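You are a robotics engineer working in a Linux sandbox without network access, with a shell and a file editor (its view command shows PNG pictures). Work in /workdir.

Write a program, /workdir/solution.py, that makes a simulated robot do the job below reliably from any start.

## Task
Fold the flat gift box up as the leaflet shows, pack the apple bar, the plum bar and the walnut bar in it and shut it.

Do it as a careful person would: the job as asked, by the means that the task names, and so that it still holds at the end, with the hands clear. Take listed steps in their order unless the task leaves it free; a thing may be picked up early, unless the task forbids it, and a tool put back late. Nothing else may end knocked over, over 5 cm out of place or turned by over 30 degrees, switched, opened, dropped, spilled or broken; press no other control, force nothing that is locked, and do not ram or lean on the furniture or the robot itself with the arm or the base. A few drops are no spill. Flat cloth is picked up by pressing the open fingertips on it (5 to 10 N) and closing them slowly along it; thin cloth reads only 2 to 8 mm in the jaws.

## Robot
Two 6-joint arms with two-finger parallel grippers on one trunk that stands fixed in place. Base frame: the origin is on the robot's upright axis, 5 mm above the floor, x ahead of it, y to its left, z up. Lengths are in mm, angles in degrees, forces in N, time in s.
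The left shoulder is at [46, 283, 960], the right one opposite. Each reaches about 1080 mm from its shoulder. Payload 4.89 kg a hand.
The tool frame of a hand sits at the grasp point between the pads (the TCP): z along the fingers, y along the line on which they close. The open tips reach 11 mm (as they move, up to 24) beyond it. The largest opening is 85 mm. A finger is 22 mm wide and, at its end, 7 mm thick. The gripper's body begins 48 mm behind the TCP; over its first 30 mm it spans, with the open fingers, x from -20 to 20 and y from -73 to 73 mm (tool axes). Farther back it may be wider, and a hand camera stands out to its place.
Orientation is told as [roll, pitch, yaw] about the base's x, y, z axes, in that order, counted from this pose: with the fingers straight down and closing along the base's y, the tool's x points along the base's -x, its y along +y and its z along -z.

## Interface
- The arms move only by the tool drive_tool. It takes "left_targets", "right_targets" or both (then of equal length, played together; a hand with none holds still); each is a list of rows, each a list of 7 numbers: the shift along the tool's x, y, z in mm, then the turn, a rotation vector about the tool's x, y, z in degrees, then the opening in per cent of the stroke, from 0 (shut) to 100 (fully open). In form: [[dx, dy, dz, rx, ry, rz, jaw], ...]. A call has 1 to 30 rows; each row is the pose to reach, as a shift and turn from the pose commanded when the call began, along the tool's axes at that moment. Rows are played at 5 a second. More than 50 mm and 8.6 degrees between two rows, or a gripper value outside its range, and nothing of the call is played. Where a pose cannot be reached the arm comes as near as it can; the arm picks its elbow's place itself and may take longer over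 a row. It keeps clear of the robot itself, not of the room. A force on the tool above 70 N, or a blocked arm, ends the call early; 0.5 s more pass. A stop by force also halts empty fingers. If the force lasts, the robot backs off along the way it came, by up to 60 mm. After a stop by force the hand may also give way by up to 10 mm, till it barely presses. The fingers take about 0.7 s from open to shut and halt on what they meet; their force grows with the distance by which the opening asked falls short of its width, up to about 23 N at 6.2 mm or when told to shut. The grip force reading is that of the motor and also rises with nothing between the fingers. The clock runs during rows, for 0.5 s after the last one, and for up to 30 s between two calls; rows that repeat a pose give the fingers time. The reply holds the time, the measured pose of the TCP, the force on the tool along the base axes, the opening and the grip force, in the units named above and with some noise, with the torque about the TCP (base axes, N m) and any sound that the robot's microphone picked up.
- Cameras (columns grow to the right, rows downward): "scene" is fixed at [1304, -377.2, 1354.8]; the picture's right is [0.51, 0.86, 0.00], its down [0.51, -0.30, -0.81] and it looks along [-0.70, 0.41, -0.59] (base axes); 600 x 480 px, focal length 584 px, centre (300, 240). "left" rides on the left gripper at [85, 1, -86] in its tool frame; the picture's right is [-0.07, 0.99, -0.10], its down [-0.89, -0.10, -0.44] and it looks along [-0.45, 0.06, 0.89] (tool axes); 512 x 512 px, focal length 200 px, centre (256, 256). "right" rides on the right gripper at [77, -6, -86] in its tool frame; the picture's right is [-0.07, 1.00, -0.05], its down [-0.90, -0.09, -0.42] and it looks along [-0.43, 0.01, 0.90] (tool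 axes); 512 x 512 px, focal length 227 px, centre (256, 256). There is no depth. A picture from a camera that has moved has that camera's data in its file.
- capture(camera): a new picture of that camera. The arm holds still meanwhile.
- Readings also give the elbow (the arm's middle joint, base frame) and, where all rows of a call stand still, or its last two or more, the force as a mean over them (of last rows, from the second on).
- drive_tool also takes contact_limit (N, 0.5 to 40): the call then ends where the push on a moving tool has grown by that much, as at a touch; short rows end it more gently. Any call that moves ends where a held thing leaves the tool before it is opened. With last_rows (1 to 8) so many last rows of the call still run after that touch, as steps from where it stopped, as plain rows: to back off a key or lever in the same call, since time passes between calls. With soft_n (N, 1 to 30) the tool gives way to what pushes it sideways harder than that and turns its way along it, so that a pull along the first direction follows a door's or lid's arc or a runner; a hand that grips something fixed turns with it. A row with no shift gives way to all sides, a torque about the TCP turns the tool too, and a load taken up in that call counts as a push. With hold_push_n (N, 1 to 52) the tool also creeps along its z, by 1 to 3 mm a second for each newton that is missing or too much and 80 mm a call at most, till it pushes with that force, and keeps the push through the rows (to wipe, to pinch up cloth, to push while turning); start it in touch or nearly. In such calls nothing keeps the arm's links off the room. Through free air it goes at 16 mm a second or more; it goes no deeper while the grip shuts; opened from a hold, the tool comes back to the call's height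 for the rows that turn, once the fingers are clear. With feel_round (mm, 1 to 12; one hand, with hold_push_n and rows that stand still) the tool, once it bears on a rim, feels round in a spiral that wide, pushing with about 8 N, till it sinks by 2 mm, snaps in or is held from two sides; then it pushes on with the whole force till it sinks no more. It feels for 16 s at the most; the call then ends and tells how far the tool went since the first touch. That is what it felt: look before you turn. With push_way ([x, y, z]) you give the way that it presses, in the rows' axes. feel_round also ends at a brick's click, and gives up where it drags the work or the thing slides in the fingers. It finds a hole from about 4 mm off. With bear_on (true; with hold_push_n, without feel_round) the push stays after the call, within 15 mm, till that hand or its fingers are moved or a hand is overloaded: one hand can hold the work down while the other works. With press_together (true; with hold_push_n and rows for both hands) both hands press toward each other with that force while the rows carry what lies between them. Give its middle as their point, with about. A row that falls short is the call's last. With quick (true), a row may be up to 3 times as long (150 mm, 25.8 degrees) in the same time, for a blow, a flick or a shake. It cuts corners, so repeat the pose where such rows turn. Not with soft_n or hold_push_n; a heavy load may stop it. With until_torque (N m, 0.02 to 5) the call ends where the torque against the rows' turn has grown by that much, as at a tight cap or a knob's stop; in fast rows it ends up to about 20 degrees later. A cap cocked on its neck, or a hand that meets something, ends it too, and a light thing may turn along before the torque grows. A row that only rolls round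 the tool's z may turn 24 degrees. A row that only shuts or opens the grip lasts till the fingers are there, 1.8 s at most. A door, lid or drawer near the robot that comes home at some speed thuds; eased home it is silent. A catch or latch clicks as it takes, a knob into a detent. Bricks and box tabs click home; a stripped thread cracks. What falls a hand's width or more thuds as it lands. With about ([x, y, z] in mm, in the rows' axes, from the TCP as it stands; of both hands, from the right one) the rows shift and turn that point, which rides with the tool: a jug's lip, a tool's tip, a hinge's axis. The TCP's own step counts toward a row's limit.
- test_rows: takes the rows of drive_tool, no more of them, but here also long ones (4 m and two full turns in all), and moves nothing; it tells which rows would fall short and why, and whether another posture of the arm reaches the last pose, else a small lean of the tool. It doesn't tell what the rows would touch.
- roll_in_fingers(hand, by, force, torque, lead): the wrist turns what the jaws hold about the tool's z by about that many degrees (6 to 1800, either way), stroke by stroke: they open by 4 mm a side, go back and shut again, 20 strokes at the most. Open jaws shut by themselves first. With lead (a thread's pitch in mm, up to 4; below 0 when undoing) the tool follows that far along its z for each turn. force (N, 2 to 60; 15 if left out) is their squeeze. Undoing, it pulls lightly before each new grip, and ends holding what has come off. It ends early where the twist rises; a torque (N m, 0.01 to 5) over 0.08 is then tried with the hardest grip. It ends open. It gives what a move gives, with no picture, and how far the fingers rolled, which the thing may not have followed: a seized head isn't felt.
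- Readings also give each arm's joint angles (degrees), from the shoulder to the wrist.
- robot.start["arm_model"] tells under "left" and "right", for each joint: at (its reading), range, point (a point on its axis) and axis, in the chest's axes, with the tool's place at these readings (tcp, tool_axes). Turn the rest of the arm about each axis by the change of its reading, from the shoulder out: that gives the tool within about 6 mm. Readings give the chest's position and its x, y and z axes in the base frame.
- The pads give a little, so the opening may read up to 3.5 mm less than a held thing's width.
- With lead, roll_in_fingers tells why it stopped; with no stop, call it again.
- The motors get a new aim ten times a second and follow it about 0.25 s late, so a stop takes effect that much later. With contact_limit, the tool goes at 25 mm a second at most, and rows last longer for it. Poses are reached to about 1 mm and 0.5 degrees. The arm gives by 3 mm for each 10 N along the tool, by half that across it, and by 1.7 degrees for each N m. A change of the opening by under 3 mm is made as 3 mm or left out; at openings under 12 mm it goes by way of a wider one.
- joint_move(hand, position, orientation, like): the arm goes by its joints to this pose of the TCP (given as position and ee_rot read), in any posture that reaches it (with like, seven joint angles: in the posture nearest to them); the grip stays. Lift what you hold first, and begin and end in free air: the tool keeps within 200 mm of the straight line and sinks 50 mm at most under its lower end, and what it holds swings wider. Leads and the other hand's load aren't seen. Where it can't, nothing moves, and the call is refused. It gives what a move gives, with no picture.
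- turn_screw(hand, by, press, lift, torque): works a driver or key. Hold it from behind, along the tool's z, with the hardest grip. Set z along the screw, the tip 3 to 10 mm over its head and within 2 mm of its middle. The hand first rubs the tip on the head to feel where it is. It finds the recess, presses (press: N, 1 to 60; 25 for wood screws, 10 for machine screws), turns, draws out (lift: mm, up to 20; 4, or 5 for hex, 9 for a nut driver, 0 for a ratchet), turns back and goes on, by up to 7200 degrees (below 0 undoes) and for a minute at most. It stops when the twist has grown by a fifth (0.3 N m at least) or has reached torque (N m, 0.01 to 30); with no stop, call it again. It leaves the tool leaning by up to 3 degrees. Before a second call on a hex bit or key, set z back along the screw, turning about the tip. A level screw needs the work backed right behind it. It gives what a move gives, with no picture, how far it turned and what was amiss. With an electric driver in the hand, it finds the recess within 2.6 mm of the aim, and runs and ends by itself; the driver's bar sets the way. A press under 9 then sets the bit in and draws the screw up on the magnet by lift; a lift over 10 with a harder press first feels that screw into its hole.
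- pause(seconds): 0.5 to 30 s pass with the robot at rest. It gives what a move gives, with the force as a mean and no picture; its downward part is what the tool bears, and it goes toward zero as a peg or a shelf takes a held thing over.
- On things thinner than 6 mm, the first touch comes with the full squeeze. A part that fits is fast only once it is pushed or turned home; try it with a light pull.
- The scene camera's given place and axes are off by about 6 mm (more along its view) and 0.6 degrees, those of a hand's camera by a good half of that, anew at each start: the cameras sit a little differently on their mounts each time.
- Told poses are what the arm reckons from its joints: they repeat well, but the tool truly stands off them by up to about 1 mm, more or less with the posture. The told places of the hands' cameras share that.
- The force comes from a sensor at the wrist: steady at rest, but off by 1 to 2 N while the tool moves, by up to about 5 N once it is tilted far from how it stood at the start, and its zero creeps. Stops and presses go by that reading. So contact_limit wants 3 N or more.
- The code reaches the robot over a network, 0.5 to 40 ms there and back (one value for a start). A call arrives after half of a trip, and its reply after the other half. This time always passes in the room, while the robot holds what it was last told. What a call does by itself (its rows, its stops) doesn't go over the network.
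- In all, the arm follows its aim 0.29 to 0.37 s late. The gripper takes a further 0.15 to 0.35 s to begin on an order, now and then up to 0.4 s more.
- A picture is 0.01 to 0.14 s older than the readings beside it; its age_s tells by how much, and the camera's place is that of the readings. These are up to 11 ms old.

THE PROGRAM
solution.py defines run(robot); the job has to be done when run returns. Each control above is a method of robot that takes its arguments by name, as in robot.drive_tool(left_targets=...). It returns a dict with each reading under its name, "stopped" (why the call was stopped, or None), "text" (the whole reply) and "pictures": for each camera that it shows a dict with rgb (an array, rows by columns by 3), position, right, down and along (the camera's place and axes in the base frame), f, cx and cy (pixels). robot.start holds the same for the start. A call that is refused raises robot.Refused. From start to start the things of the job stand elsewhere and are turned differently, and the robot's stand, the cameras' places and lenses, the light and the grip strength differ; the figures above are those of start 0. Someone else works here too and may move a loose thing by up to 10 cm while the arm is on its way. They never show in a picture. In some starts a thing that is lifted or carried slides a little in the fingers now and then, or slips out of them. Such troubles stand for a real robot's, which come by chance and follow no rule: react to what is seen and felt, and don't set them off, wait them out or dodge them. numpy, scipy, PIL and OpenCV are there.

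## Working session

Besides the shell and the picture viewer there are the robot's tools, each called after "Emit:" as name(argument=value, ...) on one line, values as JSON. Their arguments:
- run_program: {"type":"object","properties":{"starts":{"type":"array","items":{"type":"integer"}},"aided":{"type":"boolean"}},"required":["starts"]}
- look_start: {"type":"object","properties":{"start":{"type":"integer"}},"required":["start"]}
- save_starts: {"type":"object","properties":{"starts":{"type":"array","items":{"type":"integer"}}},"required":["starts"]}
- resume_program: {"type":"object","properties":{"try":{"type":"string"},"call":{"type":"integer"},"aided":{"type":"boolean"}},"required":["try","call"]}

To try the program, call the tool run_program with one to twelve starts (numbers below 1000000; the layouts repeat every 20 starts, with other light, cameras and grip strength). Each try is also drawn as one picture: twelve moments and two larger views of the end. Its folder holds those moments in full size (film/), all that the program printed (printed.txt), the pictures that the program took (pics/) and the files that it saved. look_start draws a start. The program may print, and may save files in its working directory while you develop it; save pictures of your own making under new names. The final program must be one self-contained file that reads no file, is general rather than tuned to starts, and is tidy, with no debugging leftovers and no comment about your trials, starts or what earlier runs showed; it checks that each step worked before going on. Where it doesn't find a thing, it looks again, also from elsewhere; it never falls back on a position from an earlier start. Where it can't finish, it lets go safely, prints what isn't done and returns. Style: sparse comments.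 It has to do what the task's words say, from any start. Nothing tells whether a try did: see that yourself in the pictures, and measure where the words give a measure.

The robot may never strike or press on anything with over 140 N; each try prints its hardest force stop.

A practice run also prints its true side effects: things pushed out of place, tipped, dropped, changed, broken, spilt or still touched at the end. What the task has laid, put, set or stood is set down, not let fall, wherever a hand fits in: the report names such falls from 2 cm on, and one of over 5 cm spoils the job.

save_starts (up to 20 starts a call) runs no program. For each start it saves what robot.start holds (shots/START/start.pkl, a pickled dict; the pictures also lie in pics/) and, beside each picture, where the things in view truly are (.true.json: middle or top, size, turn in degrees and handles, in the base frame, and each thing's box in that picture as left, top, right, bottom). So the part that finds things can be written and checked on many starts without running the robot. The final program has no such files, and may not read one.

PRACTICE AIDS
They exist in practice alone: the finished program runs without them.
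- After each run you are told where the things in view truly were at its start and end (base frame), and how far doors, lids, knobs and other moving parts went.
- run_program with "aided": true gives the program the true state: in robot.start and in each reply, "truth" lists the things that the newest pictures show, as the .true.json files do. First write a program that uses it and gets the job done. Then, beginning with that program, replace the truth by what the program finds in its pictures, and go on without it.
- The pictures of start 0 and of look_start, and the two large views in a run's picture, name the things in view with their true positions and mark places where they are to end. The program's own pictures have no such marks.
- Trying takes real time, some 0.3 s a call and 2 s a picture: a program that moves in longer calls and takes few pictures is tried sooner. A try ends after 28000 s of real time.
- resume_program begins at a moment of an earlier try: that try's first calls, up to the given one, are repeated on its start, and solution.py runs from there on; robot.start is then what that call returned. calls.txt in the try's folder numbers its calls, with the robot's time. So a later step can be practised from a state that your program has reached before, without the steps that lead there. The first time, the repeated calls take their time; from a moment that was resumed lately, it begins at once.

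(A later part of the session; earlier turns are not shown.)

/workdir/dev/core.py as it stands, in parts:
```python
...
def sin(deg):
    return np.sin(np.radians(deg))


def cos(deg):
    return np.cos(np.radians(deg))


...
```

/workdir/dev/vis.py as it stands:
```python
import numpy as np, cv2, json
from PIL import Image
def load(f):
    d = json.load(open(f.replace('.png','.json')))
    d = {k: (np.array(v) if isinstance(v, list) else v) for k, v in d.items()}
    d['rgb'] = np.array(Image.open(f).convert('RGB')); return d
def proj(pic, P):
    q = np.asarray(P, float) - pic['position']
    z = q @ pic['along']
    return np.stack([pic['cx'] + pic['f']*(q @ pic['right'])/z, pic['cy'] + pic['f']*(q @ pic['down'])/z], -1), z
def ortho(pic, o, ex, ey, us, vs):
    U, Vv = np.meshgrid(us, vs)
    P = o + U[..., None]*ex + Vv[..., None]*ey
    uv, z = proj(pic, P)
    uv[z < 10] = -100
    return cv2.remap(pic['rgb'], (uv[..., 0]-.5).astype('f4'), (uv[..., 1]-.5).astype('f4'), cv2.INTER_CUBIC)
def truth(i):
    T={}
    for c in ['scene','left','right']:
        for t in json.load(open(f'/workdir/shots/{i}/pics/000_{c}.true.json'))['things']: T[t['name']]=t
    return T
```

```bash
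cd /workdir/dev; cat fold.py
```

```text
# ---------------------------------------------------------------- folding

CARD = 3.0
SIDE_U, EAR_V, END_V, WALL = 81.5, 83.2, 86.6, 48.0
FRONT_LENGTH = 100.3
LID_V, LID_LENGTH, WING_U, WING, FLAP = 134.6, 163.3, 77.0, 40.0, 40.0
OTHER = {"left": "right", "right": "left"}
X, Y = vec(1, 0, 0), vec(0, 1, 0)


def lean(toward, deg):
    """Finger direction of a hand that leans this way from the vertical."""
    return -unit(toward) * sin(deg) - UP * cos(deg)


class Job:
    def __init__(self, robot):
        self.arms = Arms(robot)
        self.box = None

    def side_of(self, hand):
        """The sign of u on this hand's side of the box."""
        return 1 if (self.box.axes[1, 0] < 0) == (hand == "right") else -1

    def hold_pose(self, hand, u, v, w, tilt=25, gap=45.0):
        out = X * self.side_of(hand)
        return self.box.pose(out * u + vec(0, v, w), lean(out, tilt), out, gap, (11, 0, 0))

    def hold(self, hand, u, v, force=20.0, gap=45.0):
        arms = self.arms
        arms.go(hand, *[self.hold_pose(hand, u, v, w, gap=gap) for w in (75, 40, 20, CARD + 3)])
        if arms.press(hand, -UP, force, 22) < force / 2:
            raise Failed("the card is not under the holding hand")

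    def let_go(self, hand):
        aim = self.arms.aim[hand]
        self.arms.go(hand, *[aim._replace(pos=aim.pos + UP * up, gap=aim.gap + 8) for up in (8, 20, 80)])

    def finger(self, crease, camera, out, up, tilt, gap=0.0):
        """Pose with the fingertip's edge that faces the crease at (out, up) from its foot."""
        across = np.cross(-UP, camera)
        offset = (-11 * camera[0], -(gap / 2 + 7) * across[0], 0)
        return crease.pose((out, 0, up), lean(X, tilt), camera, gap, offset)

    def pry(self, hand, crease, length, camera, grip, angle=46.0, stay=False):
        """Lift a flat panel by friction on its edge, far enough that it stays off the table."""
        arms = self.arms
        inward = -crease.axes[:, 0]
        arms.go(hand, *[self.finger(crease, camera, length + 4, up, 0) for up in (75, 12, 2)])
        free = arms.force(hand)
        arms.shift(hand, -UP * 3.0, step=2)
        bearing = arms.press(hand, -UP, 2.0, 2.4, free)
        arms.shift(hand, UP * max(0.0, bearing - 2) * GIVE_ALONG + inward * (4 + 0.4 * grip), step=3)
        arms.press(hand, inward, grip, 7, free)
        error = inward * ((arms.measured(hand).pos - self.finger(crease, camera, length, 0, 0).pos) @ inward)
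        log('   edge off', error @ inward)
        slack = crease.local(arms.aim[hand].pos) - crease.local(self.finger(crease, camera, length, 0, 0).pos)
        arc = []
        for a in sweep(4, angle, 4):
            radius = length + slack[0] - 0.05 * max(0, a - 30)
            arc.append(self.finger(crease, camera, radius * cos(a), radius * sin(a) + slack[2], 0))
        arms.go(hand, *arc, *arc[-1:] * 6, step=10)
        lifted = np.linalg.norm(free - arms.force(hand)) > 2.5
        if not (lifted and stay):
            arms.shift(hand, -inward * (length * (1 - cos(angle)) + 14) + UP * 4)
        return lifted

    def push_pose(self, crease, camera, length, angle, tilt, lag):
        """Pose that holds a panel at this angle, the fingertip `lag` short of its edge."""
        edge = vec(length * cos(angle) + CARD / 2 * sin(angle), CARD / 2 * (1 - cos(angle)) + length * sin(angle))
        back = min(angle + tilt, 90) - angle
        return self.finger(crease, camera, *(edge - lag * vec(sin(back), cos(back))), tilt)

    def push_arc(self, crease, camera, length, first, last):
        return [self.push_pose(crease, camera, length, a, np.interp(a, [12, 35], [8, 20]),
                               np.interp(a, [12, 50], [6, 11])) for a in sweep(first, last, 9)]

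    def fold_up(self, hand, crease, length, camera, angle, dwell):
        arms = self.arms
        if not any(self.pry(hand, crease, length, camera, grip) for grip in (18, 21, 21)):
            raise Failed("a panel would not lift")
        arms.go(hand, self.finger(crease, camera, length + 4 + 6 * abs(camera[1]), 4.5, 8 * camera[0]), step=15)
        arms.go(hand, *self.push_arc(crease, camera, length, 12, angle), step=9)
        arms.wait(dwell)
        arms.go(hand, *self.push_arc(crease, camera, length, angle, angle / 2)[::2])
        arms.shift(hand, UP * 40)

    def fold_side(self, hand, dwell):
        s = self.side_of(hand)
        self.fold_up(hand, self.box.sub((s * SIDE_U, 0, 0), 90 - 90 * s), WALL, X, 160, dwell)

    def ear_pose(self, s, e, angle, w, radius=42.0, slant=6.0):
        along = vec(-s * sin(angle), e * cos(angle), 0)
        normal = vec(s * cos(angle), e * sin(angle), 0)
        clear = CARD / 2 + 11 * abs(normal[0]) + 9 * abs(normal[1])
        p = vec(s * (SIDE_U + w * np.tan(np.radians(slant))), e * EAR_V, w) + along * radius + normal * clear
        return self.box.pose(p, lean(X * s, slant), X * s)

    def fold_ear(self, hand, e, top):
        arms, s = self.arms, self.side_of(hand)
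        arms.go(hand, self.ear_pose(s, e, -42, 75), self.ear_pose(s, e, -42, 26))
        arms.go(hand, *[self.ear_pose(s, e, a, 26) for a in sweep(-25, top, 14)], step=15)
        arms.wait(3)
        arms.go(hand, *[self.ear_pose(s, e, a, 26) for a in sweep(top, top / 2, 25)], self.ear_pose(s, e, top / 2, 75))

    def fold_ears(self, hand):
        self.fold_ear(hand, 1, 163)
        self.fold_ear(hand, -1, 156)
        s = self.side_of(hand)
        crease = self.box.sub((s * SIDE_U, 0, 0), 90 - 90 * s)
        self.arms.go(hand, *[self.finger(crease, X, out, up, 12) for out, up in ((30, 75), (30, 34))])
        self.arms.go(hand, *[self.finger(crease, X, out, up, 12)
                             for out, up in ((10, 34), (0, 34), (0, 34), (0, 34), (20, 34), (30, 75))], step=20)

    def front_pose(self, hand, out, up, gap=0.0, tilt=0.0):
        """Pose with the outer pad's lower edge at (out, up) from the front crease."""
        s = self.side_of(hand)
        return self.box.pose((24 * s, -END_V - out, up + 1), lean(-Y, tilt) - X * s * 0.2, X * s, gap, (0, s * gap / 2, 0))

    def lift_front(self, hand):
        crease = self.box.sub((0, -END_V - WALL, 0), -90)
        if not any(self.pry(hand, crease, FRONT_LENGTH - WALL, Y * self.side_of(hand), grip, 64) for grip in (18, 21, 21)):
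            raise Failed("the front wall would not lift")

    def raise_front(self, hand):
        arms = self.arms
        path = [(124, 30), (124, 4)] + [(91 * cos(a) + 13, 91 * sin(a) - 15) for a in sweep(12, 66, 8)]
        path += [(84 * cos(a) + 13, 84 * sin(a) - 6) for a in sweep(72, 106, 8)]
        poses = [self.front_pose(hand, *p) for p in path]
        arms.go(hand, *poses[:6], step=14)
        arms.go(hand, *poses[6:11], step=14)
        arms.go(hand, *poses[11:14], step=14)
        arms.go(hand, *poses[14:], step=14)

    def bend_front(self, hand):
        arms = self.arms
        arms.go(hand, *[self.front_pose(hand, *p) for p in ((-19, 70), (-26, 64), (-29, 56), (-28, 49), (-26, 44))], step=3)
        arms.wait(3)
        arms.go(hand, *[self.front_pose(hand, *p) for p in ((-28, 56), (-20, 72), (0, 84), (25, 92), (60, 100))])

    def lock_front(self, hand):
        arms = self.arms
        arms.go(hand, *[self.front_pose(hand, out, up, 70, 42) for out, up in ((85, 80), (65, 55), (45, 32))])
        arms.go(hand, *[self.front_pose(hand, 41 * cos(a) + 1, 41 * sin(a) + 1, 70, 42) for a in sweep(48, 90, 10)])
        arms.go(hand, *[self.front_pose(hand, 1, *p) for p in ((42, 42, 42), (34, 40, 36), (27, 32, 27))], step=3)
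        arms.go(hand, *[self.front_pose(hand, 1, *p) for p in ((24, 21, 17), (21, 14, 8), (19, 8, 0))], step=2)
        other = OTHER[hand]
        self.let_go(other)
        arms.go(other, *[self.hold_pose(other, 58, -EAR_V, w, 25, 0) for w in (85, 70, 60)], step=15)
        free = arms.force(other)
        arms.press(other, -UP, 8, 10, free)
        arms.press(other, -UP, 20, 10, free)
        arms.press(other, -UP, 32, 10, free)
        arms.press(other, -UP, 45, 10, free)
        if 'click' not in arms.heard: arms.press(other, -UP, 60, 10, free)
        if 'click' not in arms.heard: arms.grip(hand, 0)
        arms.shift(other, UP * 50)


    def fold_rim(self, hand, crease, camera, angle, dwell):
        """Fold a wing or the flap of the lid."""
        arms = self.arms
        if not any(self.pry(hand, crease, WING, camera, grip, 50, stay=True) for grip in (18, 21, 21)):
            raise Failed("a panel of the lid would not lift")
        arc = [self.push_pose(crease, camera, WING, a, 0, np.interp(a, [55, 90], [4, 11])) for a in sweep(62, angle, 8)]
        arms.go(hand, *arc, step=9)
        arms.wait(dwell)
        arms.go(hand, *[self.push_pose(crease, camera, WING, a, 0, 11) for a in sweep(angle, angle / 2, 18)])
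        arms.shift(hand, UP * 50)

    def fold_wing(self, hand):
        s = self.side_of(hand)
        self.fold_rim(hand, self.box.sub((s * WING_U, 235, 0), 90 - 90 * s), X, 108, 2)

    def fold_flap(self, hand):
        self.fold_rim(hand, self.box.sub((self.side_of(hand) * 20, LID_V + LID_LENGTH, 0), 90), -X, 170, 6)

    def wall_pose(self, hand, w, gap):
        s = self.side_of(hand)
        return self.box.pose((24 * s, -EAR_V, w), lean(X * s, 11), X * s, gap)

    def take_wall(self, hand):
        self.arms.go(hand, *[self.wall_pose(hand, w, 34) for w in (90, 60, 40, 24)])
        self.arms.grip(hand, 0)

    def lid_pose(self, hand, angle):
        u = 25 * self.side_of(hand)
        if angle <= 90:
            return self.push_pose(self.box.sub((u, END_V, 0), 90), -X, WALL + LID_LENGTH, angle, 0, 20)
        return self.push_pose(self.box.sub((u, END_V, WALL), 90), -X, LID_LENGTH, angle, 0,
                              np.interp(angle, [110, 170], [20, 45]))

    def rim_pose(self, hand, w):
        s = self.side_of(hand)
        return self.box.pose((45 * s, -EAR_V, w), lean(X * s * 0.4 - Y, 35), X * s)

    def lift_lid(self, hand):
        """Break the back wall's crease, lifting the lid by its flap."""
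        arms, hinge = self.arms, vec(0, END_V, CARD / 2)

        def on_flap(angle, w, gap):
            spin = turn(X, angle)
            grip = vec(self.side_of(hand) * 35, LID_V + LID_LENGTH - 0.12 * w, w)
            return self.box.pose(hinge + spin @ (grip - hinge), spin @ lean(-Y, 7), X * self.side_of(hand), gap)

        arms.go(hand, on_flap(0, 90, 40), on_flap(0, 60, 40), on_flap(0, 18, 40))
        arms.go(hand, *[on_flap(0, 18, 0)] * 4)
        arms.go(hand, *[on_flap(a, 18, 0) for a in sweep(0, 55, 5)])
        arms.wait(3)
        arms.go(hand, *[on_flap(a, 18, 0) for a in sweep(55, 24, 8)])
        arms.grip(hand, 30)
        arms.go(hand, on_flap(24, 80, 30))

    def tuck_pose(self, hand, angle, u, back=90.0, spread=1.0):
        """One finger on the lid, the other beside its wing at this distance from the middle."""
        s, gap, skew = self.side_of(hand), 44 * spread, 30 * spread
        along, normal = vec(0, cos(angle), sin(angle)), vec(0, sin(angle), -cos(angle))
        across = X * s * cos(skew) - normal * sin(skew)
        hinge = vec(s * u, END_V + WALL * cos(back), CARD / 2 + WALL * sin(back))
        corner = hinge + along * 132 + normal * (CARD / 2 - gap * sin(skew))
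        return self.box.pose(corner, across * across[2] - UP, np.cross(across, UP) * s, gap, (11, -s * gap / 2, 0))

    def raise_lid(self, hand, first, last):
        arms, other = self.arms, OTHER[hand]
        arms.go(other, self.rim_pose(other, 90), self.rim_pose(other, 58))
        arms.press(other, -UP, 15, 12)
        p = self.lid_pose(hand, first)
        behind = p._replace(pos=p.pos + self.box.axes[:, 1] * 10)
        arms.go(hand, behind._replace(pos=vec(*behind.pos[:2], self.box.origin[2] + 260)), behind)
        arms.go(hand, *[self.lid_pose(hand, a) for a in sweep(first, last, 5)])

    def pack(self, hand, bar, size, rear):
        arms, (length, width, height) = self.arms, size
        s = self.side_of(hand)
        camera = X if bar.axes[:, 0] @ vec(-0.5, 1, 0) > 0 else -X
        arms.go(hand, *[bar.pose((0, 0, w), -UP, camera, width + 24) for w in (190, 40, 6)])
        free = arms.force(hand)
        arms.go(hand, *[bar.pose((0, 0, 5), -UP, camera, width)._replace(gap=width - 7)] * 4)
        arms.shift(hand, UP * 185)
        arms.wait(1)
        log('weight', free - arms.force(hand))
        arms.look(hand)
        spot = vec(0, rear - width / 2, CARD + 5)
        arms.go(hand, *[self.box.pose(spot + UP * w, -UP, X * s, width)._replace(gap=width - 7) for w in (185, 30, 10, 0.5)])
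        arms.grip(hand, width + 6)
        arms.shift(hand, UP * 185)

    def nudge(self, hand, start, end):
        s = self.side_of(hand)
        self.arms.go(hand, *[self.box.pose((0, v + 13, w), -UP, X * s) for v, w in
                             ((start, 100), (start, 40), (start, 8), (end, 8), (end + 5, 8), (end + 5, 190))], step=20)
```

View /workdir/start0/pics/000_scene.png

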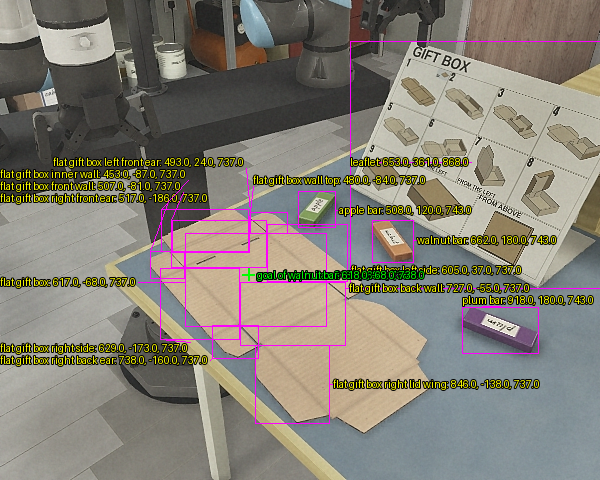

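```bash
cd /workdir; ls runs runs/027* runs/027*/pics | head -80; cat dev/tv.py dev/top.py dev/mont.py dev/evalreach.py; ls shots/0 shots/0/pics
```

```text
runs:
002_start0
003_start0
004_start0
005_start0
006_start0
007_start0
008_start0
009_start0
011_start0
012_start0
013_start0
013_start20
013_start40
014_start0
015_start0
016_start0
017_start0
018_start0
018_start20
019_start20
020_start20
021_start0
022_start0
023_start0
024_start0
025_start0
026_start0
027_start0

runs/027_start0:
calls.txt
film
film.png
log.txt
pics
printed.txt
solution.py

runs/027_start0/pics:
194_left.json
194_left.png
202_left.json
202_left.png
212_left.json
212_left.png
217_scene.json
217_scene.png
224_left.json
224_left.png
228_scene.json
228_scene.png
230_scene.json
230_scene.png
237_scene.json
237_scene.png
243_right.json
243_right.png
244_scene.json
244_scene.png
import sys, pickle, time; sys.path.insert(0,'/workdir/dev')
from vis import truth
for f in ('a_core','b_blank','c_vision','d_reach'): exec(open(f'/workdir/dev/{f}.py').read())
cv2.setNumThreads(1)
def one(i):
    T=truth(i); b=T['flat gift box']; B=Frame((*b['centre'][:2],b['foot_top_z'][0]),b['yaw'])
    s=pickle.load(open(f'/workdir/shots/{i}/start.pkl','rb')); e=Eyes(None); t=time.process_time()
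    V=[e.view(c,p) for c,p in s['pictures'].items()]; sl=folded({})
    f0=e.search(V,sl,740); f=e.fit(V,f0,sl,(25,12,5),10,True); e.learn_card(V,f,sl)
    d=lambda f,B,p=360: 'None' if f is None else '(%.0f %.0f %.0f %.0fd)'%(*B.local(f.origin),wrap(f.yaw-B.yaw,p))
    L=T['leaflet']; Lf=Frame((*L['centre'][:2],B.origin[2]),L['yaw']).sub((0,-96,0))
    out=f"{i} {d(f,B)} q{e.agreement(V,f,sl):.2f} L{d(e.find_leaflet(V,f),Lf)}"
    for n in BAR_COLOURS:
        bar=e.find_bar(V,n,f.origin,560); t_=T[n+' bar']
        out+=' '+n[0]+('None' if bar is None else '%.0f/%.0f'%(np.linalg.norm(bar.frame.origin[:2]-t_['centre'][:2]),wrap(bar.frame.yaw-t_['yaw'],180)))
    return out+' %.1fs'%(time.process_time()-t)
from multiprocessing import Pool
with Pool(4) as p: print('\n'.join(p.map(one,range(40))))
import sys; sys.path.insert(0,'/workdir/dev')
from vis import *
def tile(i):
    T=truth(i); z=T['flat gift box']['foot_top_z'][0]
    xs=np.arange(1200,100,-3.2); ys=np.arange(600,-600,-3.2)
    out=None
    for c in ('right','left','scene'):
        p=load(f'/workdir/shots/{i}/pics/000_{c}.png')
        o=ortho(p,np.array([0,0,z]),np.array([0,1.,0]),np.array([1.,0,0]),ys,xs)
        if out is None: out=o
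        else:
            m=(o.max(2)>75)|(out.max(2)==0); out[m]=o[m]
    out=np.ascontiguousarray(out)
    P=lambda x,y:(int((600-y)/3.2),int((1200-x)/3.2))
    for x in (300,600,900): cv2.line(out,P(x,600),P(x,-600),(255,255,255),1)
    cv2.line(out,P(100,0),P(1200,0),(255,255,255),1)
    L=T['leaflet']; a=np.radians(L['yaw']); R=np.array([[np.cos(a),-np.sin(a)],[np.sin(a),np.cos(a)]])
    cv2.polylines(out,[np.array([P(*(L['centre'][:2]+R@np.array(q))) for q in ((210,96),(210,-96),(-210,-96),(-210,96))])],True,(255,0,0),1)
    for y,c in ((420,(0,255,0)),(-420,(0,255,255))): cv2.circle(out,P(60,y),int(925/3.2),c,1)
    cv2.putText(out,str(i),(5,20),0,.7,(255,255,0),2)
    return out
ids=list(map(int,sys.argv[1:]))
Image.fromarray(np.vstack([np.hstack([tile(i) for i in ids[k:k+5]]) for k in range(0,len(ids),5)])).save('/tmp/m.png')
import sys, glob
from PIL import Image, ImageDraw
# usage: mont.py out cols scale files...
out, cols, sc = sys.argv[1], int(sys.argv[2]), float(sys.argv[3])
fs = sys.argv[4:]
ims = []
for f in fs:
    im = Image.open(f).convert('RGB')
    if 'left' in f or 'right' in f: im = im.rotate(180)
    im = im.resize((int(im.width*sc), int(im.height*sc)), Image.LANCZOS)
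    ImageDraw.Draw(im).text((3,3), f.split('/')[-1], fill=(255,255,0))
    ims.append(im)
w = max(i.width for i in ims); h = max(i.height for i in ims)
M = Image.new('RGB', (w*cols, h*((len(ims)+cols-1)//cols)))
for k, im in enumerate(ims): M.paste(im, (k%cols*w, k//cols*h))
M.save(out)
import sys, pickle; sys.path.insert(0,'/workdir/dev')
from vis import truth
for f in ('core','fold','reach'): exec(open(f'/workdir/dev/{f}.py').read())
s=pickle.load(open('/workdir/shots/0/start.pkl','rb'))
class R: start=s
a=Arms(R)
for h in a.aim:
    p=posture(h,a.aim[h].pos,a.aim[h].rot); print(p.spare,p.roll,p.balls[9].round(),s[h+'_elbow'],s[h+'_joint angles'])
def leaf(T):
    L=T['leaflet']; return Frame((*L['centre'][:2],L['foot_top_z'][0]),L['yaw']).sub((0,-96,0))
for i in range(20):
    T=truth(i); b=T['flat gift box']; j=Job(R); j.box=Frame((*b['centre'][:2],b['foot_top_z'][0]),b['yaw']); L=leaf(T)
    for h in ('left','right'):
        s=j.side_of(h); cr=j.box.sub((s*SIDE_U,0,0),90-90*s); wc=j.box.sub((s*WING_U,235,0),90-90*s)
        K={'hold':j.hold_pose(h,25,0,0),'pry':j.finger(cr,X,54,0,0),'push':j.push_pose(cr,X,48,35,20,9),'bear':j.ear_pose(s,1,-25,26),'bear2':j.ear_pose(s,1,80,26),'fear':j.ear_pose(s,-1,-25,26),
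           'fpry':j.front_pose(h,124,0),'lock':j.front_pose(h,65,55,70,42),'pres':j.hold_pose(h,58,-83,50,25,0),'lhold':j.hold_pose(h,25,215,0),'wing':j.finger(wc,X,46,0,0),
           'flap':j.finger(j.box.sub((s*20,298,0),90),-X,46,0,0),'rim':j.rim_pose(h,50),'tuck':j.tuck_pose(h,180,90)}
        out=''
        for k,p in K.items():
            q=posture(h,p.pos,p.rot); g=(leaflet_gap(L,q.balls)-q.radii).min()
            if q.spare<25: out+=f' {k}:R{q.spare:.0f}'
            if g<20: out+=f' {k}:L{g:.0f}'
        print(i,h[0],out)
shots/0:
pics
start.pkl

shots/0/pics:
000_left.json
000_left.png
000_left.true.json
000_right.json
000_right.png
000_right.true.json
000_scene.json
000_scene.png
000_scene.true.json
```

View /workdir/runs/027_start0/film.png

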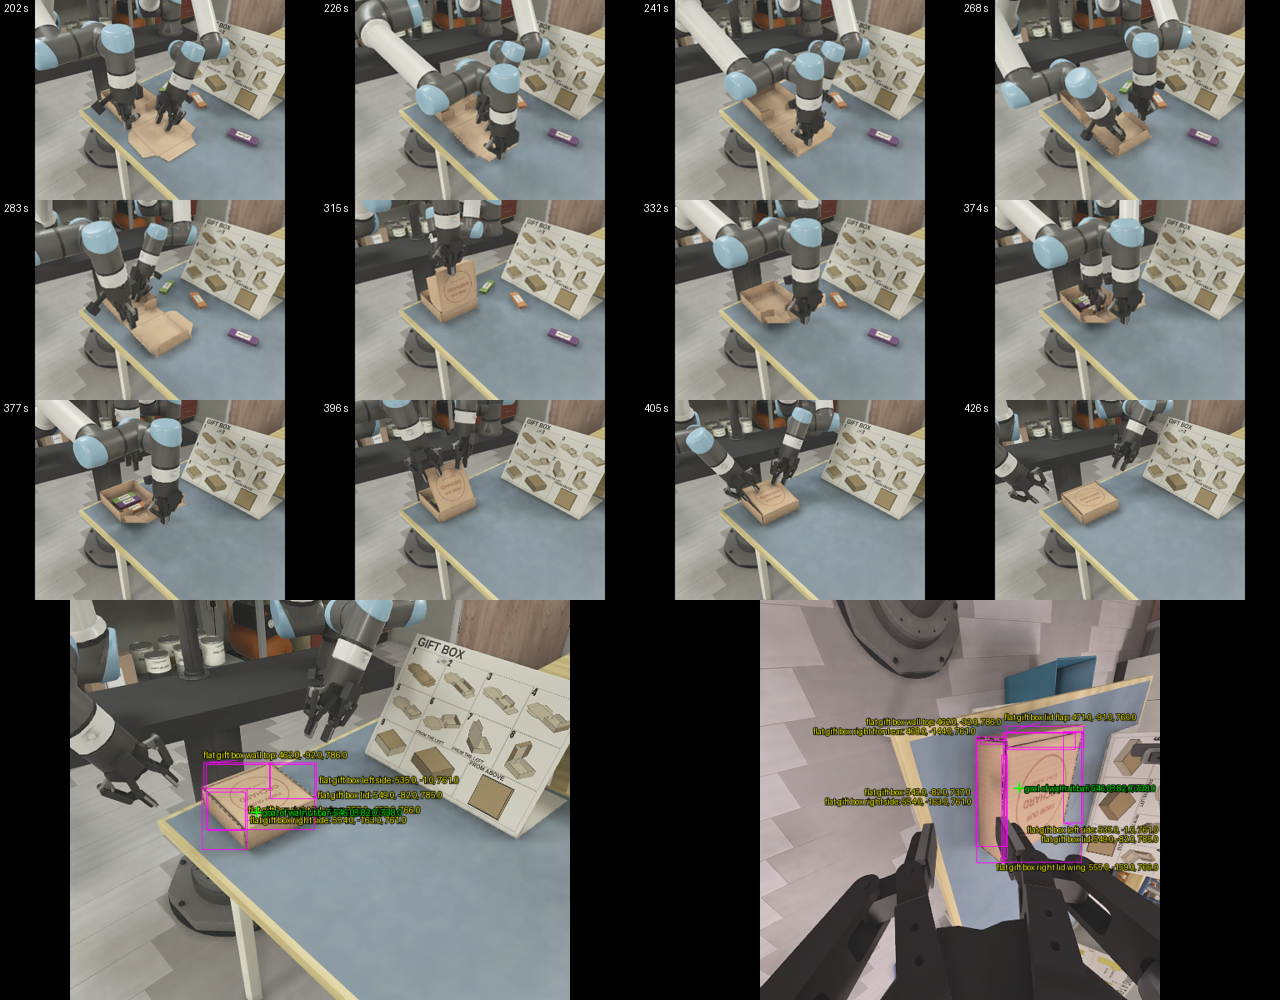

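```bash
cd /workdir; rm -f /tmp/m.png; python3 dev/top.py 0 1 2 3 4 5 6 7 8 9 10 11 12 13 14 15 16 17 18 19; ls runs/002_start0/pics; cat dev/vis.py
```

```text
000_left.json
000_left.png
000_right.json
000_right.png
000_scene.json
000_scene.png
006_left.json
006_left.png
008_left.json
008_left.png
011_left.json
011_left.png
013_left.json
013_left.png
015_left.json
015_left.png
017_left.json
017_left.png
018_scene.json
018_scene.png
022_right.json
022_right.png
024_right.json
024_right.png
027_right.json
027_right.png
029_right.json
029_right.png
import numpy as np, cv2, json
from PIL import Image
def load(f):
    d = json.load(open(f.replace('.png','.json')))
    d = {k: (np.array(v) if isinstance(v, list) else v) for k, v in d.items()}
    d['rgb'] = np.array(Image.open(f).convert('RGB')); return d
def proj(pic, P):
    q = np.asarray(P, float) - pic['position']
    z = q @ pic['along']
    return np.stack([pic['cx'] + pic['f']*(q @ pic['right'])/z, pic['cy'] + pic['f']*(q @ pic['down'])/z], -1), z
def ortho(pic, o, ex, ey, us, vs):
    U, Vv = np.meshgrid(us, vs)
    P = o + U[..., None]*ex + Vv[..., None]*ey
    uv, z = proj(pic, P)
    uv[z < 10] = -100
    return cv2.remap(pic['rgb'], (uv[..., 0]-.5).astype('f4'), (uv[..., 1]-.5).astype('f4'), cv2.INTER_CUBIC)
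def truth(i):
    T={}
    for c in ['scene','left','right']:
        for t in json.load(open(f'/workdir/shots/{i}/pics/000_{c}.true.json'))['things']: T[t['name']]=t
    return T
```

View /tmp/m.png

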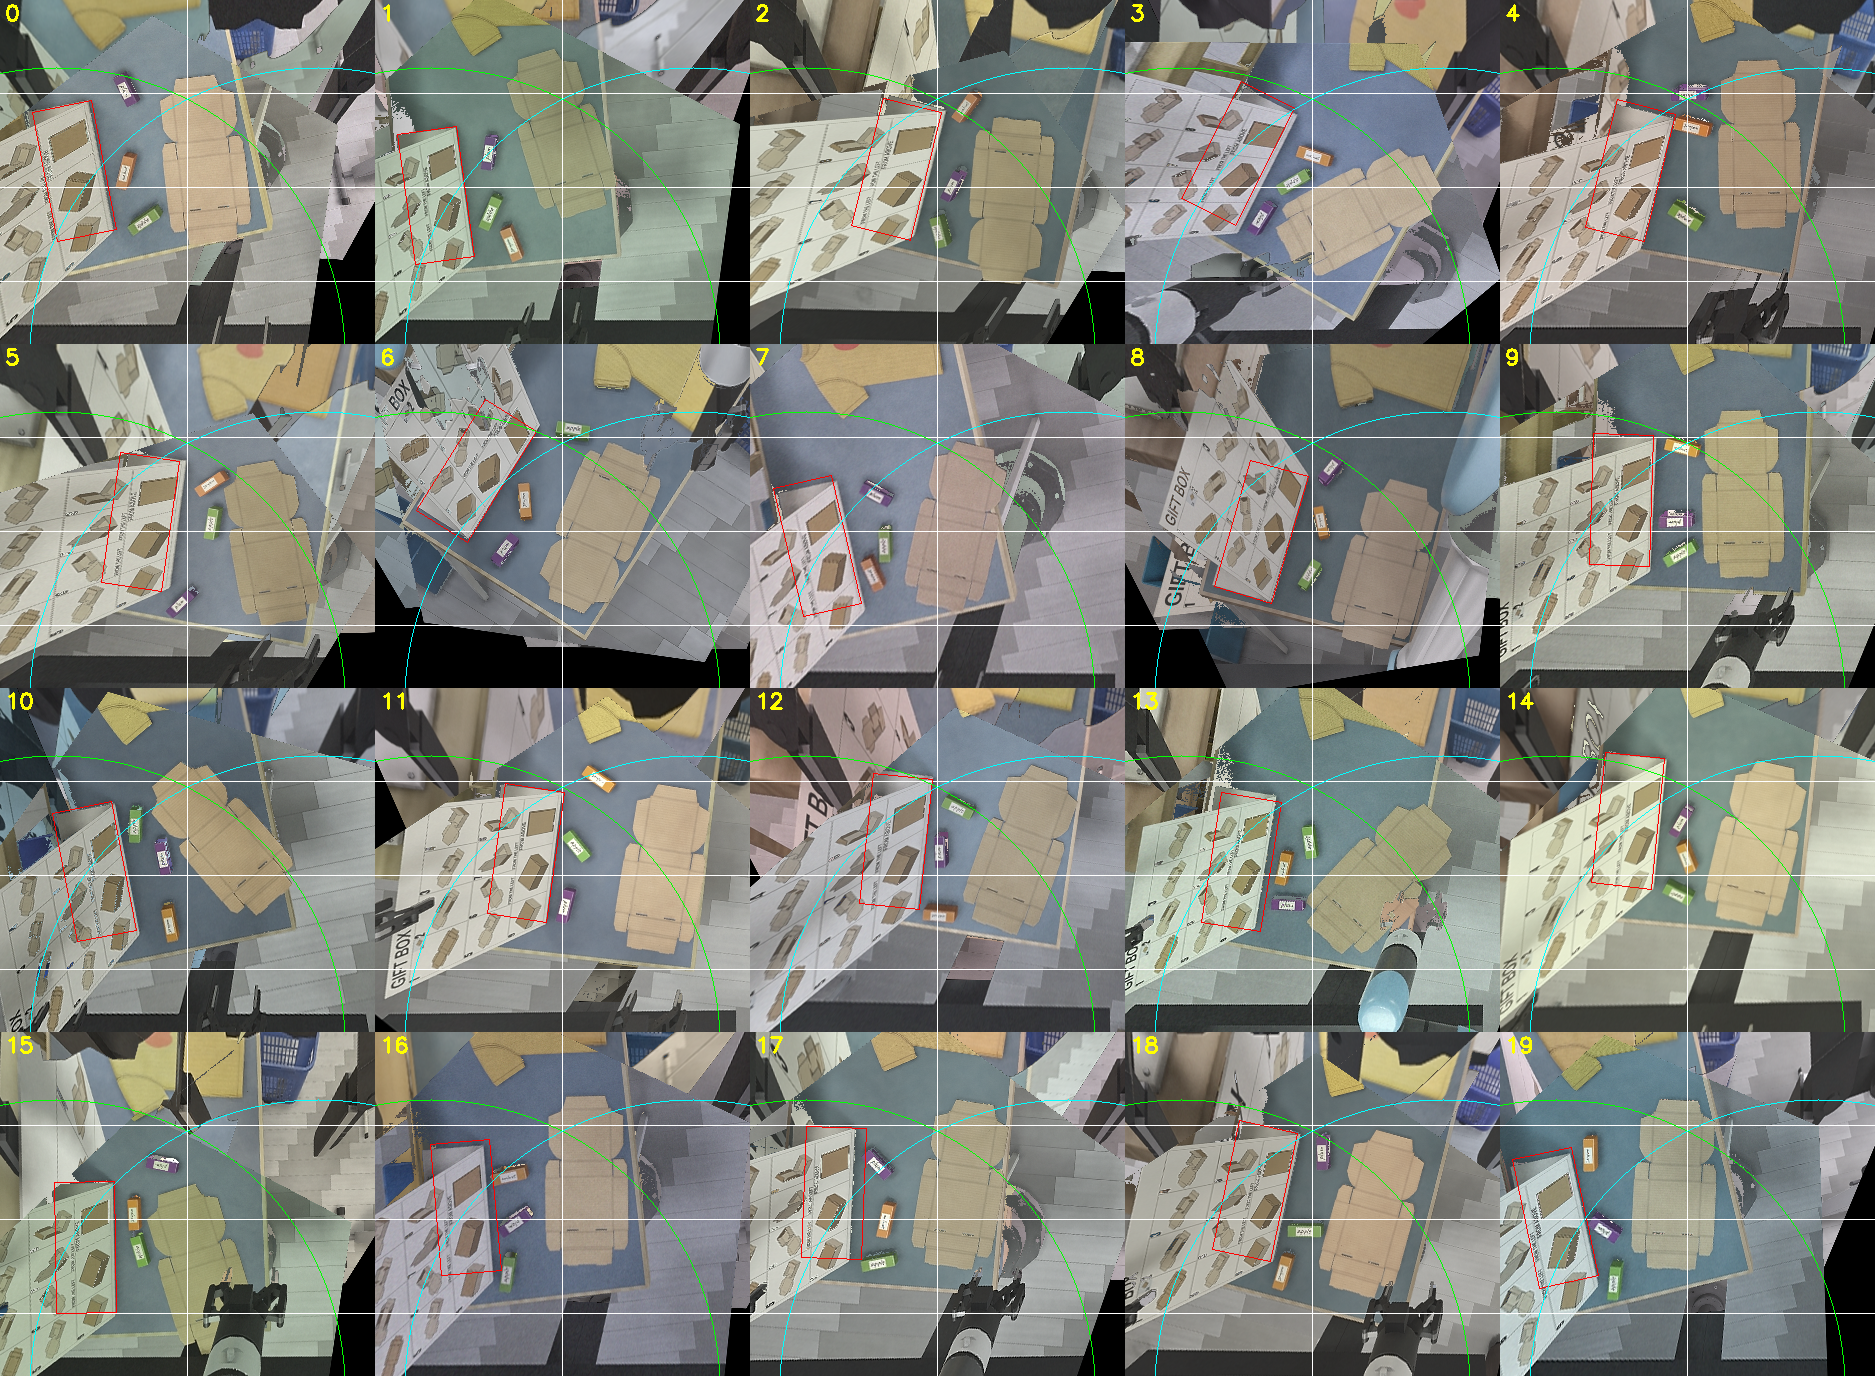

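```bash
cd /workdir; rm -f /tmp/m.png; cat > /tmp/leaf.py <<'E'
import sys; sys.path.insert(0,'/workdir/dev')
from vis import *
T=truth(0); L=T['leaflet']; a=np.radians(L['yaw']); ex=np.array([np.cos(a),np.sin(a),0]); ey=np.array([-np.sin(a),np.cos(a),0])
o=np.array([*L['centre'][:2],L['foot_top_z'][0]])-96*ey; sl=(153*ey+np.array([0,0,265]))/306
best=None
ims=[]
for n in ('006','008','011','013','015','017'):
    p=load(f'/workdir/runs/002_start0/pics/{n}_left.png')
    ims.append(ortho(p,o,ex,sl,np.arange(-220,220,.7),np.arange(315,-10,-.7)))
Image.fromarray(np.vstack([np.hstack(ims[:3]),np.hstack(ims[3:])])).save('/tmp/m.png')
E
python3 /tmp/leaf.py
```

```text
(no output)
```

View /tmp/m.png

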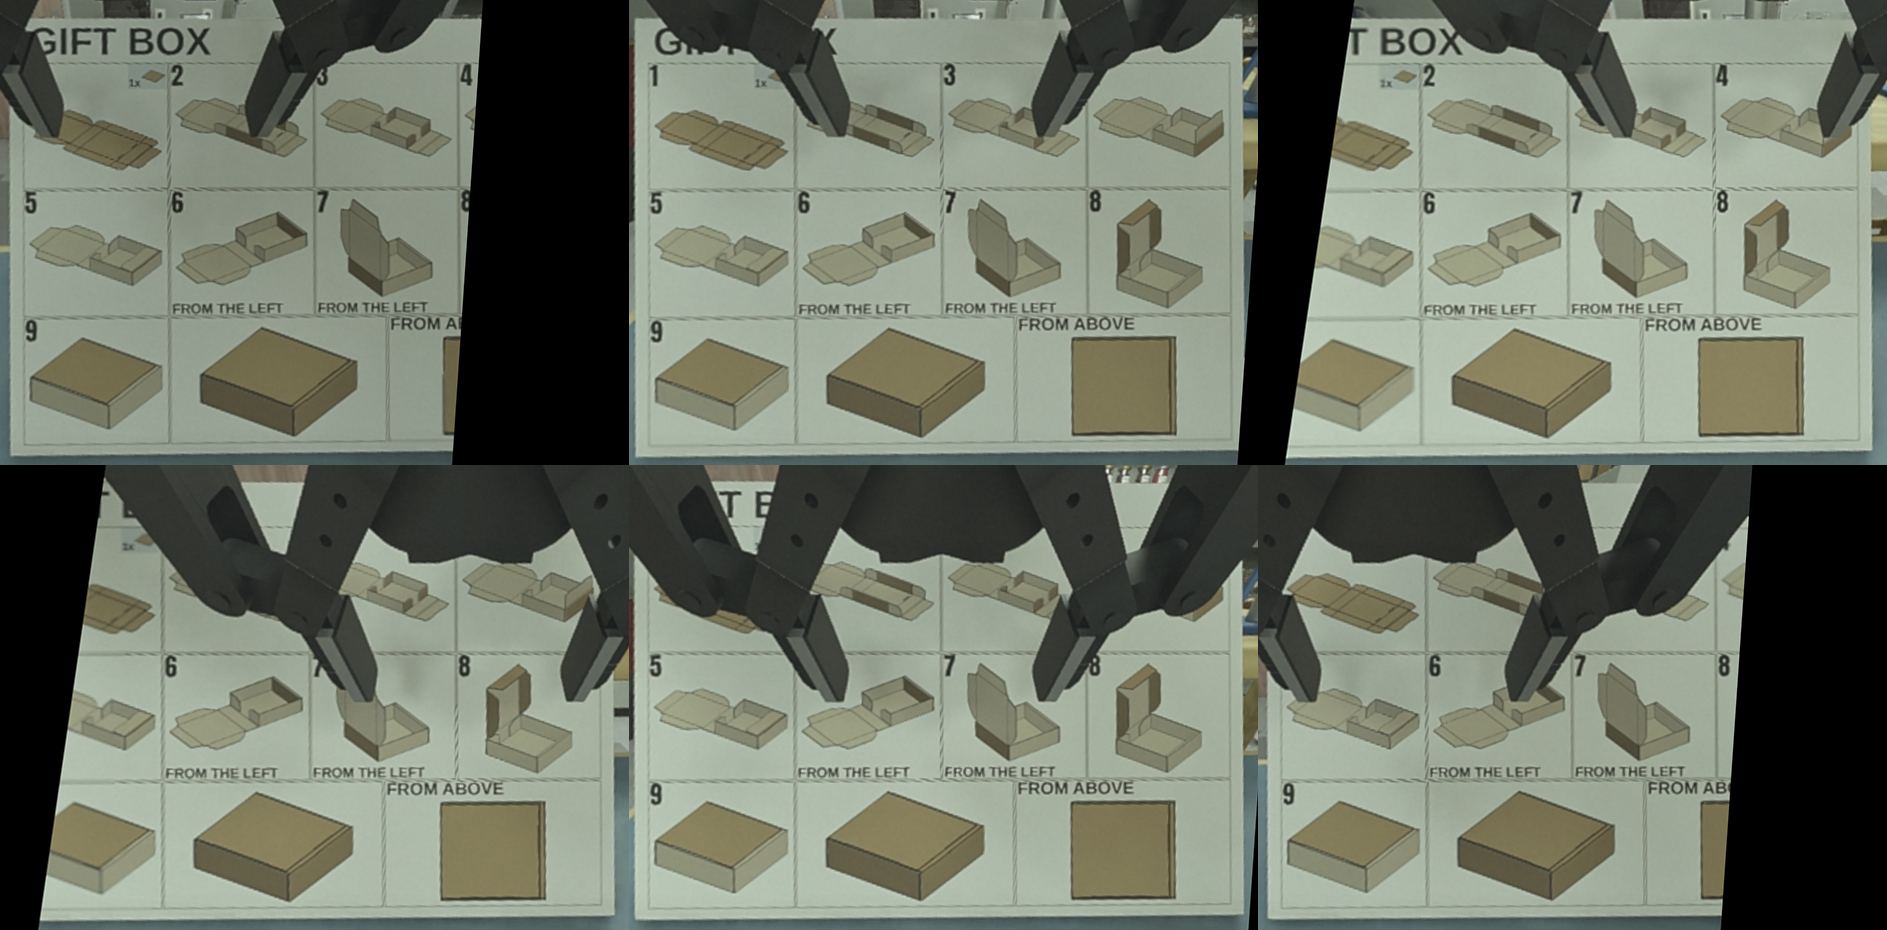

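```bash
cd /workdir; dev/lg 1 027_start0 | tail -n 62
```

```text
11:40:49
runs/027_start0
148 run 323s l(-45,-86,193) F(-0,0,-0) | B(0,0,2,-0d) FLAP=97 RW=57 LW=50 WT=78 IW=101 BW=35 LS=90 RBE=92 LBE=93 RS=89
149 pack 327s l(-203,-1,6) F(-0,0,-0) g59 |
150 pack 329s l(-203,-1,5) F(-0,0,-0) g34 |
151 pack 331s l(-203,-1,191) F(-0,-0,-1) g34 | a(-202,-1,194,-153d)
152 pack 332s l(-203,-1,191) F(-0,0,-1) g34 r(25,272,100) F(-0,0,0) |
weight [ 0.  -0.1  0.5]
153 pack cap left | FW=90
154 pack 335s l(0,-25,9) F(-0,0,-1) g34 | a(1,-26,12,180d)
155 pack 337s l(0,-25,10) F(0,0,-0) g41 |
156 pack 339s l(0,-25,194) F(-0,0,-1) g41 |
157 pack 343s l(-211,413,6) F(-0,0,-0) g60 |
158 pack 345s l(-211,413,5) F(-0,0,-1) g34 |
159 pack 347s l(-211,413,190) F(-0,0,-1) g34 | p(-211,414,194,-70d)
160 pack 348s l(-211,413,190) F(-0,0,-1) g34 r(25,272,100) F(-0,0,0) |
weight [0.4 0.3 1.1]
161 pack cap left |
162 pack 353s l(-0,27,9) F(-0,0,-1) g34 | p(-1,27,13,-0d)
163 pack 354s l(-0,27,10) F(-0,0,-0) g41 | p(-1,27,11,-0d)
164 pack 356s l(-0,27,195) F(-0,0,-0) g41 |
165 nudge 361s l(-0,32,190) F(-0,1,-1) | B(-0,-4,2,-0d) a(0,-33,11,180d) p(-1,3,11,-0d)
166 pack 365s l(-243,159,7) F(-0,0,-0) g60 |
167 pack 367s l(-243,160,5) F(-0,0,0) g34 |
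168 pack 369s l(-243,159,190) F(-0,0,-1) g34 | w(-244,160,193,69d)
169 pack 370s l(-243,159,190) F(-0,0,-1) g34 r(25,272,100) F(-0,-0,0) |
weight [-0.1  0.   1.1]
170 pack cap left |
171 pack 374s l(0,50,9) F(-0,0,-1) g34 | w(1,51,12,1d)
172 pack 375s l(0,50,10) F(-0,0,-0) g41 | a(1,-36,11,180d) p(-1,-1,11,-0d)
173 pack 377s l(0,50,195) F(-0,0,-1) g41 |
174 run cap scene |
175 run 379s l(-45,-84,59) F(-0,-0,-0) | B(-0,1,2,0d)
176 run 380s l(-45,-84,54) F(-0,-0,1) |
177 run 381s l(-45,-84,53) F(-2,-0,10) |
178 run 382s l(-45,-83,53) F(-2,-1,12) |
179 run 386s r(24,86,191) F(0,1,0) | LID=7 BW=89
180 run 387s r(87,18,156) F(-1,0,0) g44 | LID=31
181 run cap left | LFE=90
182 run 388s l(-45,-84,55) F(-0,-0,-0) |
183 run 390s l(-155,-84,96) F(-0,-0,-0) |
184 run 394s l(-87,18,157) F(-0,1,-0) g44 | B(1,-2,2,-1d) w(2,53,11,0d) BW=91
185 run cap scene |
186 run 396s l(-61,17,157) F(-7,0,-0) g46 r(60,19,156) F(6,-1,2) g46 | B(4,-3,2,0d) a(5,-34,11,-180d) p(3,0,11,0d) w(4,51,11,1d) RW=107 LW=84 LID=30
187 run cap scene |
188 run 398s l(-59,-2,137) F(-6,-0,1) g46 r(59,-1,136) F(4,-0,1) g46 | RW=108 LW=86 LID=44
189 run 400s l(-58,-14,108) F(-2,0,-0) g45 r(58,-13,106) F(2,-0,0) g46 | B(4,0,2,0d) a(4,-32,11,-180d) p(2,2,11,0d) w(4,54,11,1d) RW=107 LW=87 LID=65 RBE=91 stopped in row 4 (left hand): the held thin
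190 run 401s l(-58,-14,107) F(-5,-1,1) g45 r(58,-13,106) F(4,-0,0) g46 |
191 run 402s l(-57,-11,80) F(-4,-1,1) g45 r(56,-11,79) F(3,-1,0) g46 | B(3,13,2,0d) a(4,-19,11,-180d) p(2,15,11,0d) w(3,69,11,1d) LID=76 RBE=89
192 run 404s l(-57,-11,69) F(-4,0,-0) g45 r(55,-11,70) F(4,-1,0) g46 | B(3,15,2,0d) w(3,71,11,1d) LID=80
193 run 405s l(-56,-12,62) F(-4,-0,1) g46 r(55,-12,62) F(4,-1,1) g46 | LID=83
194 run cap scene |
195 run 406s l(-71,-12,61) F(-1,0,-0) g44 r(71,-12,61) F(-0,-1,0) g44 | RW=87 stopped in row 2 (left hand): the held thing left the tool
196 run 407s l(-71,-12,62) F(-0,0,-0) g44 r(72,-12,61) F(-0,-1,0) g44 |
197 run 409s l(-71,-21,39) F(-0,0,0) g44 r(70,-22,39) F(-0,-0,1) g44 | LID=89 RBE=92
198 run 410s l(-170,-22,98) F(-0,0,-0) g44 r(171,-22,98) F(-0,-1,0) g44 | LBE=90
199 run 426s l(-170,-21,98) F(-0,0,-0) g44 r(171,-22,98) F(-0,-1,0) g44 |
200 run cap right | RFE=90
201 run cap scene |
```

```bash
cd /workdir; cat > /tmp/s.py <<'E'
import pickle,numpy as np,sys
sys.path.insert(0,'/workdir/dev')
from vis import truth
for i in list(range(20))+[20,21]:
    s=pickle.load(open(f'/workdir/shots/{i}/start.pkl','rb'))
    print(i,*[np.round(s[k]).astype(int).tolist() for k in ('left_position','left_ee_rot','right_position','right_ee_rot')],np.round(s['pictures']['scene']['position']).astype(int).tolist(),[round(p['f']) for p in s['pictures'].values()])
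print({k:v for k,v in truth(0)['flat gift box'].items()}); print(truth(0)['apple bar']); print(list(truth(0)))
E
python3 /tmp/s.py
```

```text
0 [572, 233, 1054] [0, 0, 0] [604, -259, 980] [0, 0, 0] [1304, -377, 1355] [584, 227, 200]
1 [631, 397, 1027] [0, 0, 0] [557, -68, 1055] [0, 0, 0] [1139, -222, 1563] [481, 220, 194]
2 [621, 160, 1051] [0, 0, 0] [577, -493, 1027] [0, 0, 0] [1019, -733, 1345] [615, 241, 239]
3 [555, 226, 990] [0, 0, 0] [529, -186, 1018] [0, 0, 0] [759, -666, 1481] [527, 240, 219]
4 [540, 151, 1071] [0, 0, 0] [620, -364, 992] [0, 0, 0] [1214, -618, 1501] [528, 240, 203]
5 [553, 93, 1050] [0, 0, 0] [561, -503, 1026] [0, 0, 0] [990, -746, 1366] [657, 215, 197]
6 [655, 218, 1010] [0, 0, 0] [524, -197, 1064] [0, 0, 0] [106, 16, 1545] [487, 224, 227]
7 [539, 372, 1055] [0, 0, 0] [625, -219, 1051] [0, 0, 0] [1773, -610, 1791] [659, 219, 221]
8 [546, 126, 1088] [0, 0, 0] [683, -418, 1075] [0, 0, 0] [-8, -159, 1564] [570, 201, 235]
9 [544, 134, 1075] [0, 0, 0] [667, -379, 1003] [0, 0, 0] [1363, -719, 1718] [659, 213, 227]
10 [512, 229, 969] [0, 0, 0] [603, -195, 1006] [0, 0, 0] [1565, -336, 1690] [659, 209, 223]
11 [676, 149, 1003] [0, 0, 0] [490, -395, 1027] [0, 0, 0] [1019, -580, 1572] [525, 194, 243]
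12 [554, 89, 1050] [0, 0, 0] [553, -445, 1035] [0, 0, 0] [1303, -514, 1342] [539, 208, 199]
13 [658, 251, 1042] [0, 0, 0] [672, -400, 975] [0, 0, 0] [1255, -591, 1839] [659, 210, 235]
14 [634, 226, 1004] [0, 0, 0] [643, -277, 1061] [0, 0, 0] [1572, -544, 1562] [659, 221, 201]
15 [548, 344, 980] [0, 0, 0] [638, -246, 1000] [0, 0, 0] [1032, -323, 1489] [585, 194, 222]
16 [658, 421, 1037] [0, 0, 0] [565, -257, 1068] [0, 0, 0] [1558, -418, 1630] [659, 233, 192]
17 [614, 303, 975] [0, 0, 0] [647, -305, 976] [0, 0, 0] [1340, -539, 1724] [659, 213, 192]
18 [580, 251, 991] [0, 0, 0] [597, -367, 983] [0, 0, 0] [1060, -475, 1485] [489, 203, 193]
19 [635, 473, 1049] [0, 0, 0] [552, -98, 1033] [0, 0, 0] [1321, -195, 1366] [500, 216, 218]
20 [667, 350, 1049] [0, 0, 0] [580, -265, 969] [0, 0, 0] [1525, -84, 1729] [659, 204, 201]
21 [472, 373, 1072] [0, 0, 0] [537, -163, 1036] [0, 0, 0] [1392, -9, 1458] [520, 237, 205]
{'name': 'flat gift box', 'centre': [617.0, -68.0, 737.0], 'size': [163.0, 173.0, 3.0], 'yaw': -83.0, 'tilt': 0, 'foot_top_z': [735.0, 738.0], 'box': [320, 127, 444, 266]}
{'name': 'apple bar', 'centre': [508.0, 120.0, 743.0], 'size': [102.0, 35.0, 16.0], 'yaw': 124.0, 'tilt': 0, 'foot_top_z': [735.0, 751.0], 'box': [492, 110, 512, 146]}
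['flat gift box', 'apple bar', 'flat gift box inside', 'plum bar', 'walnut bar', 'flat gift box right side', 'flat gift box right front ear', 'leaflet', 'flat gift box right back ear', 'flat gift box front wall', 'flat gift box wall top', 'flat gift box inner wall', 'flat gift box back wall', 'flat gift box right lid wing', 'flat gift box left side', 'flat gift box left front ear']
```

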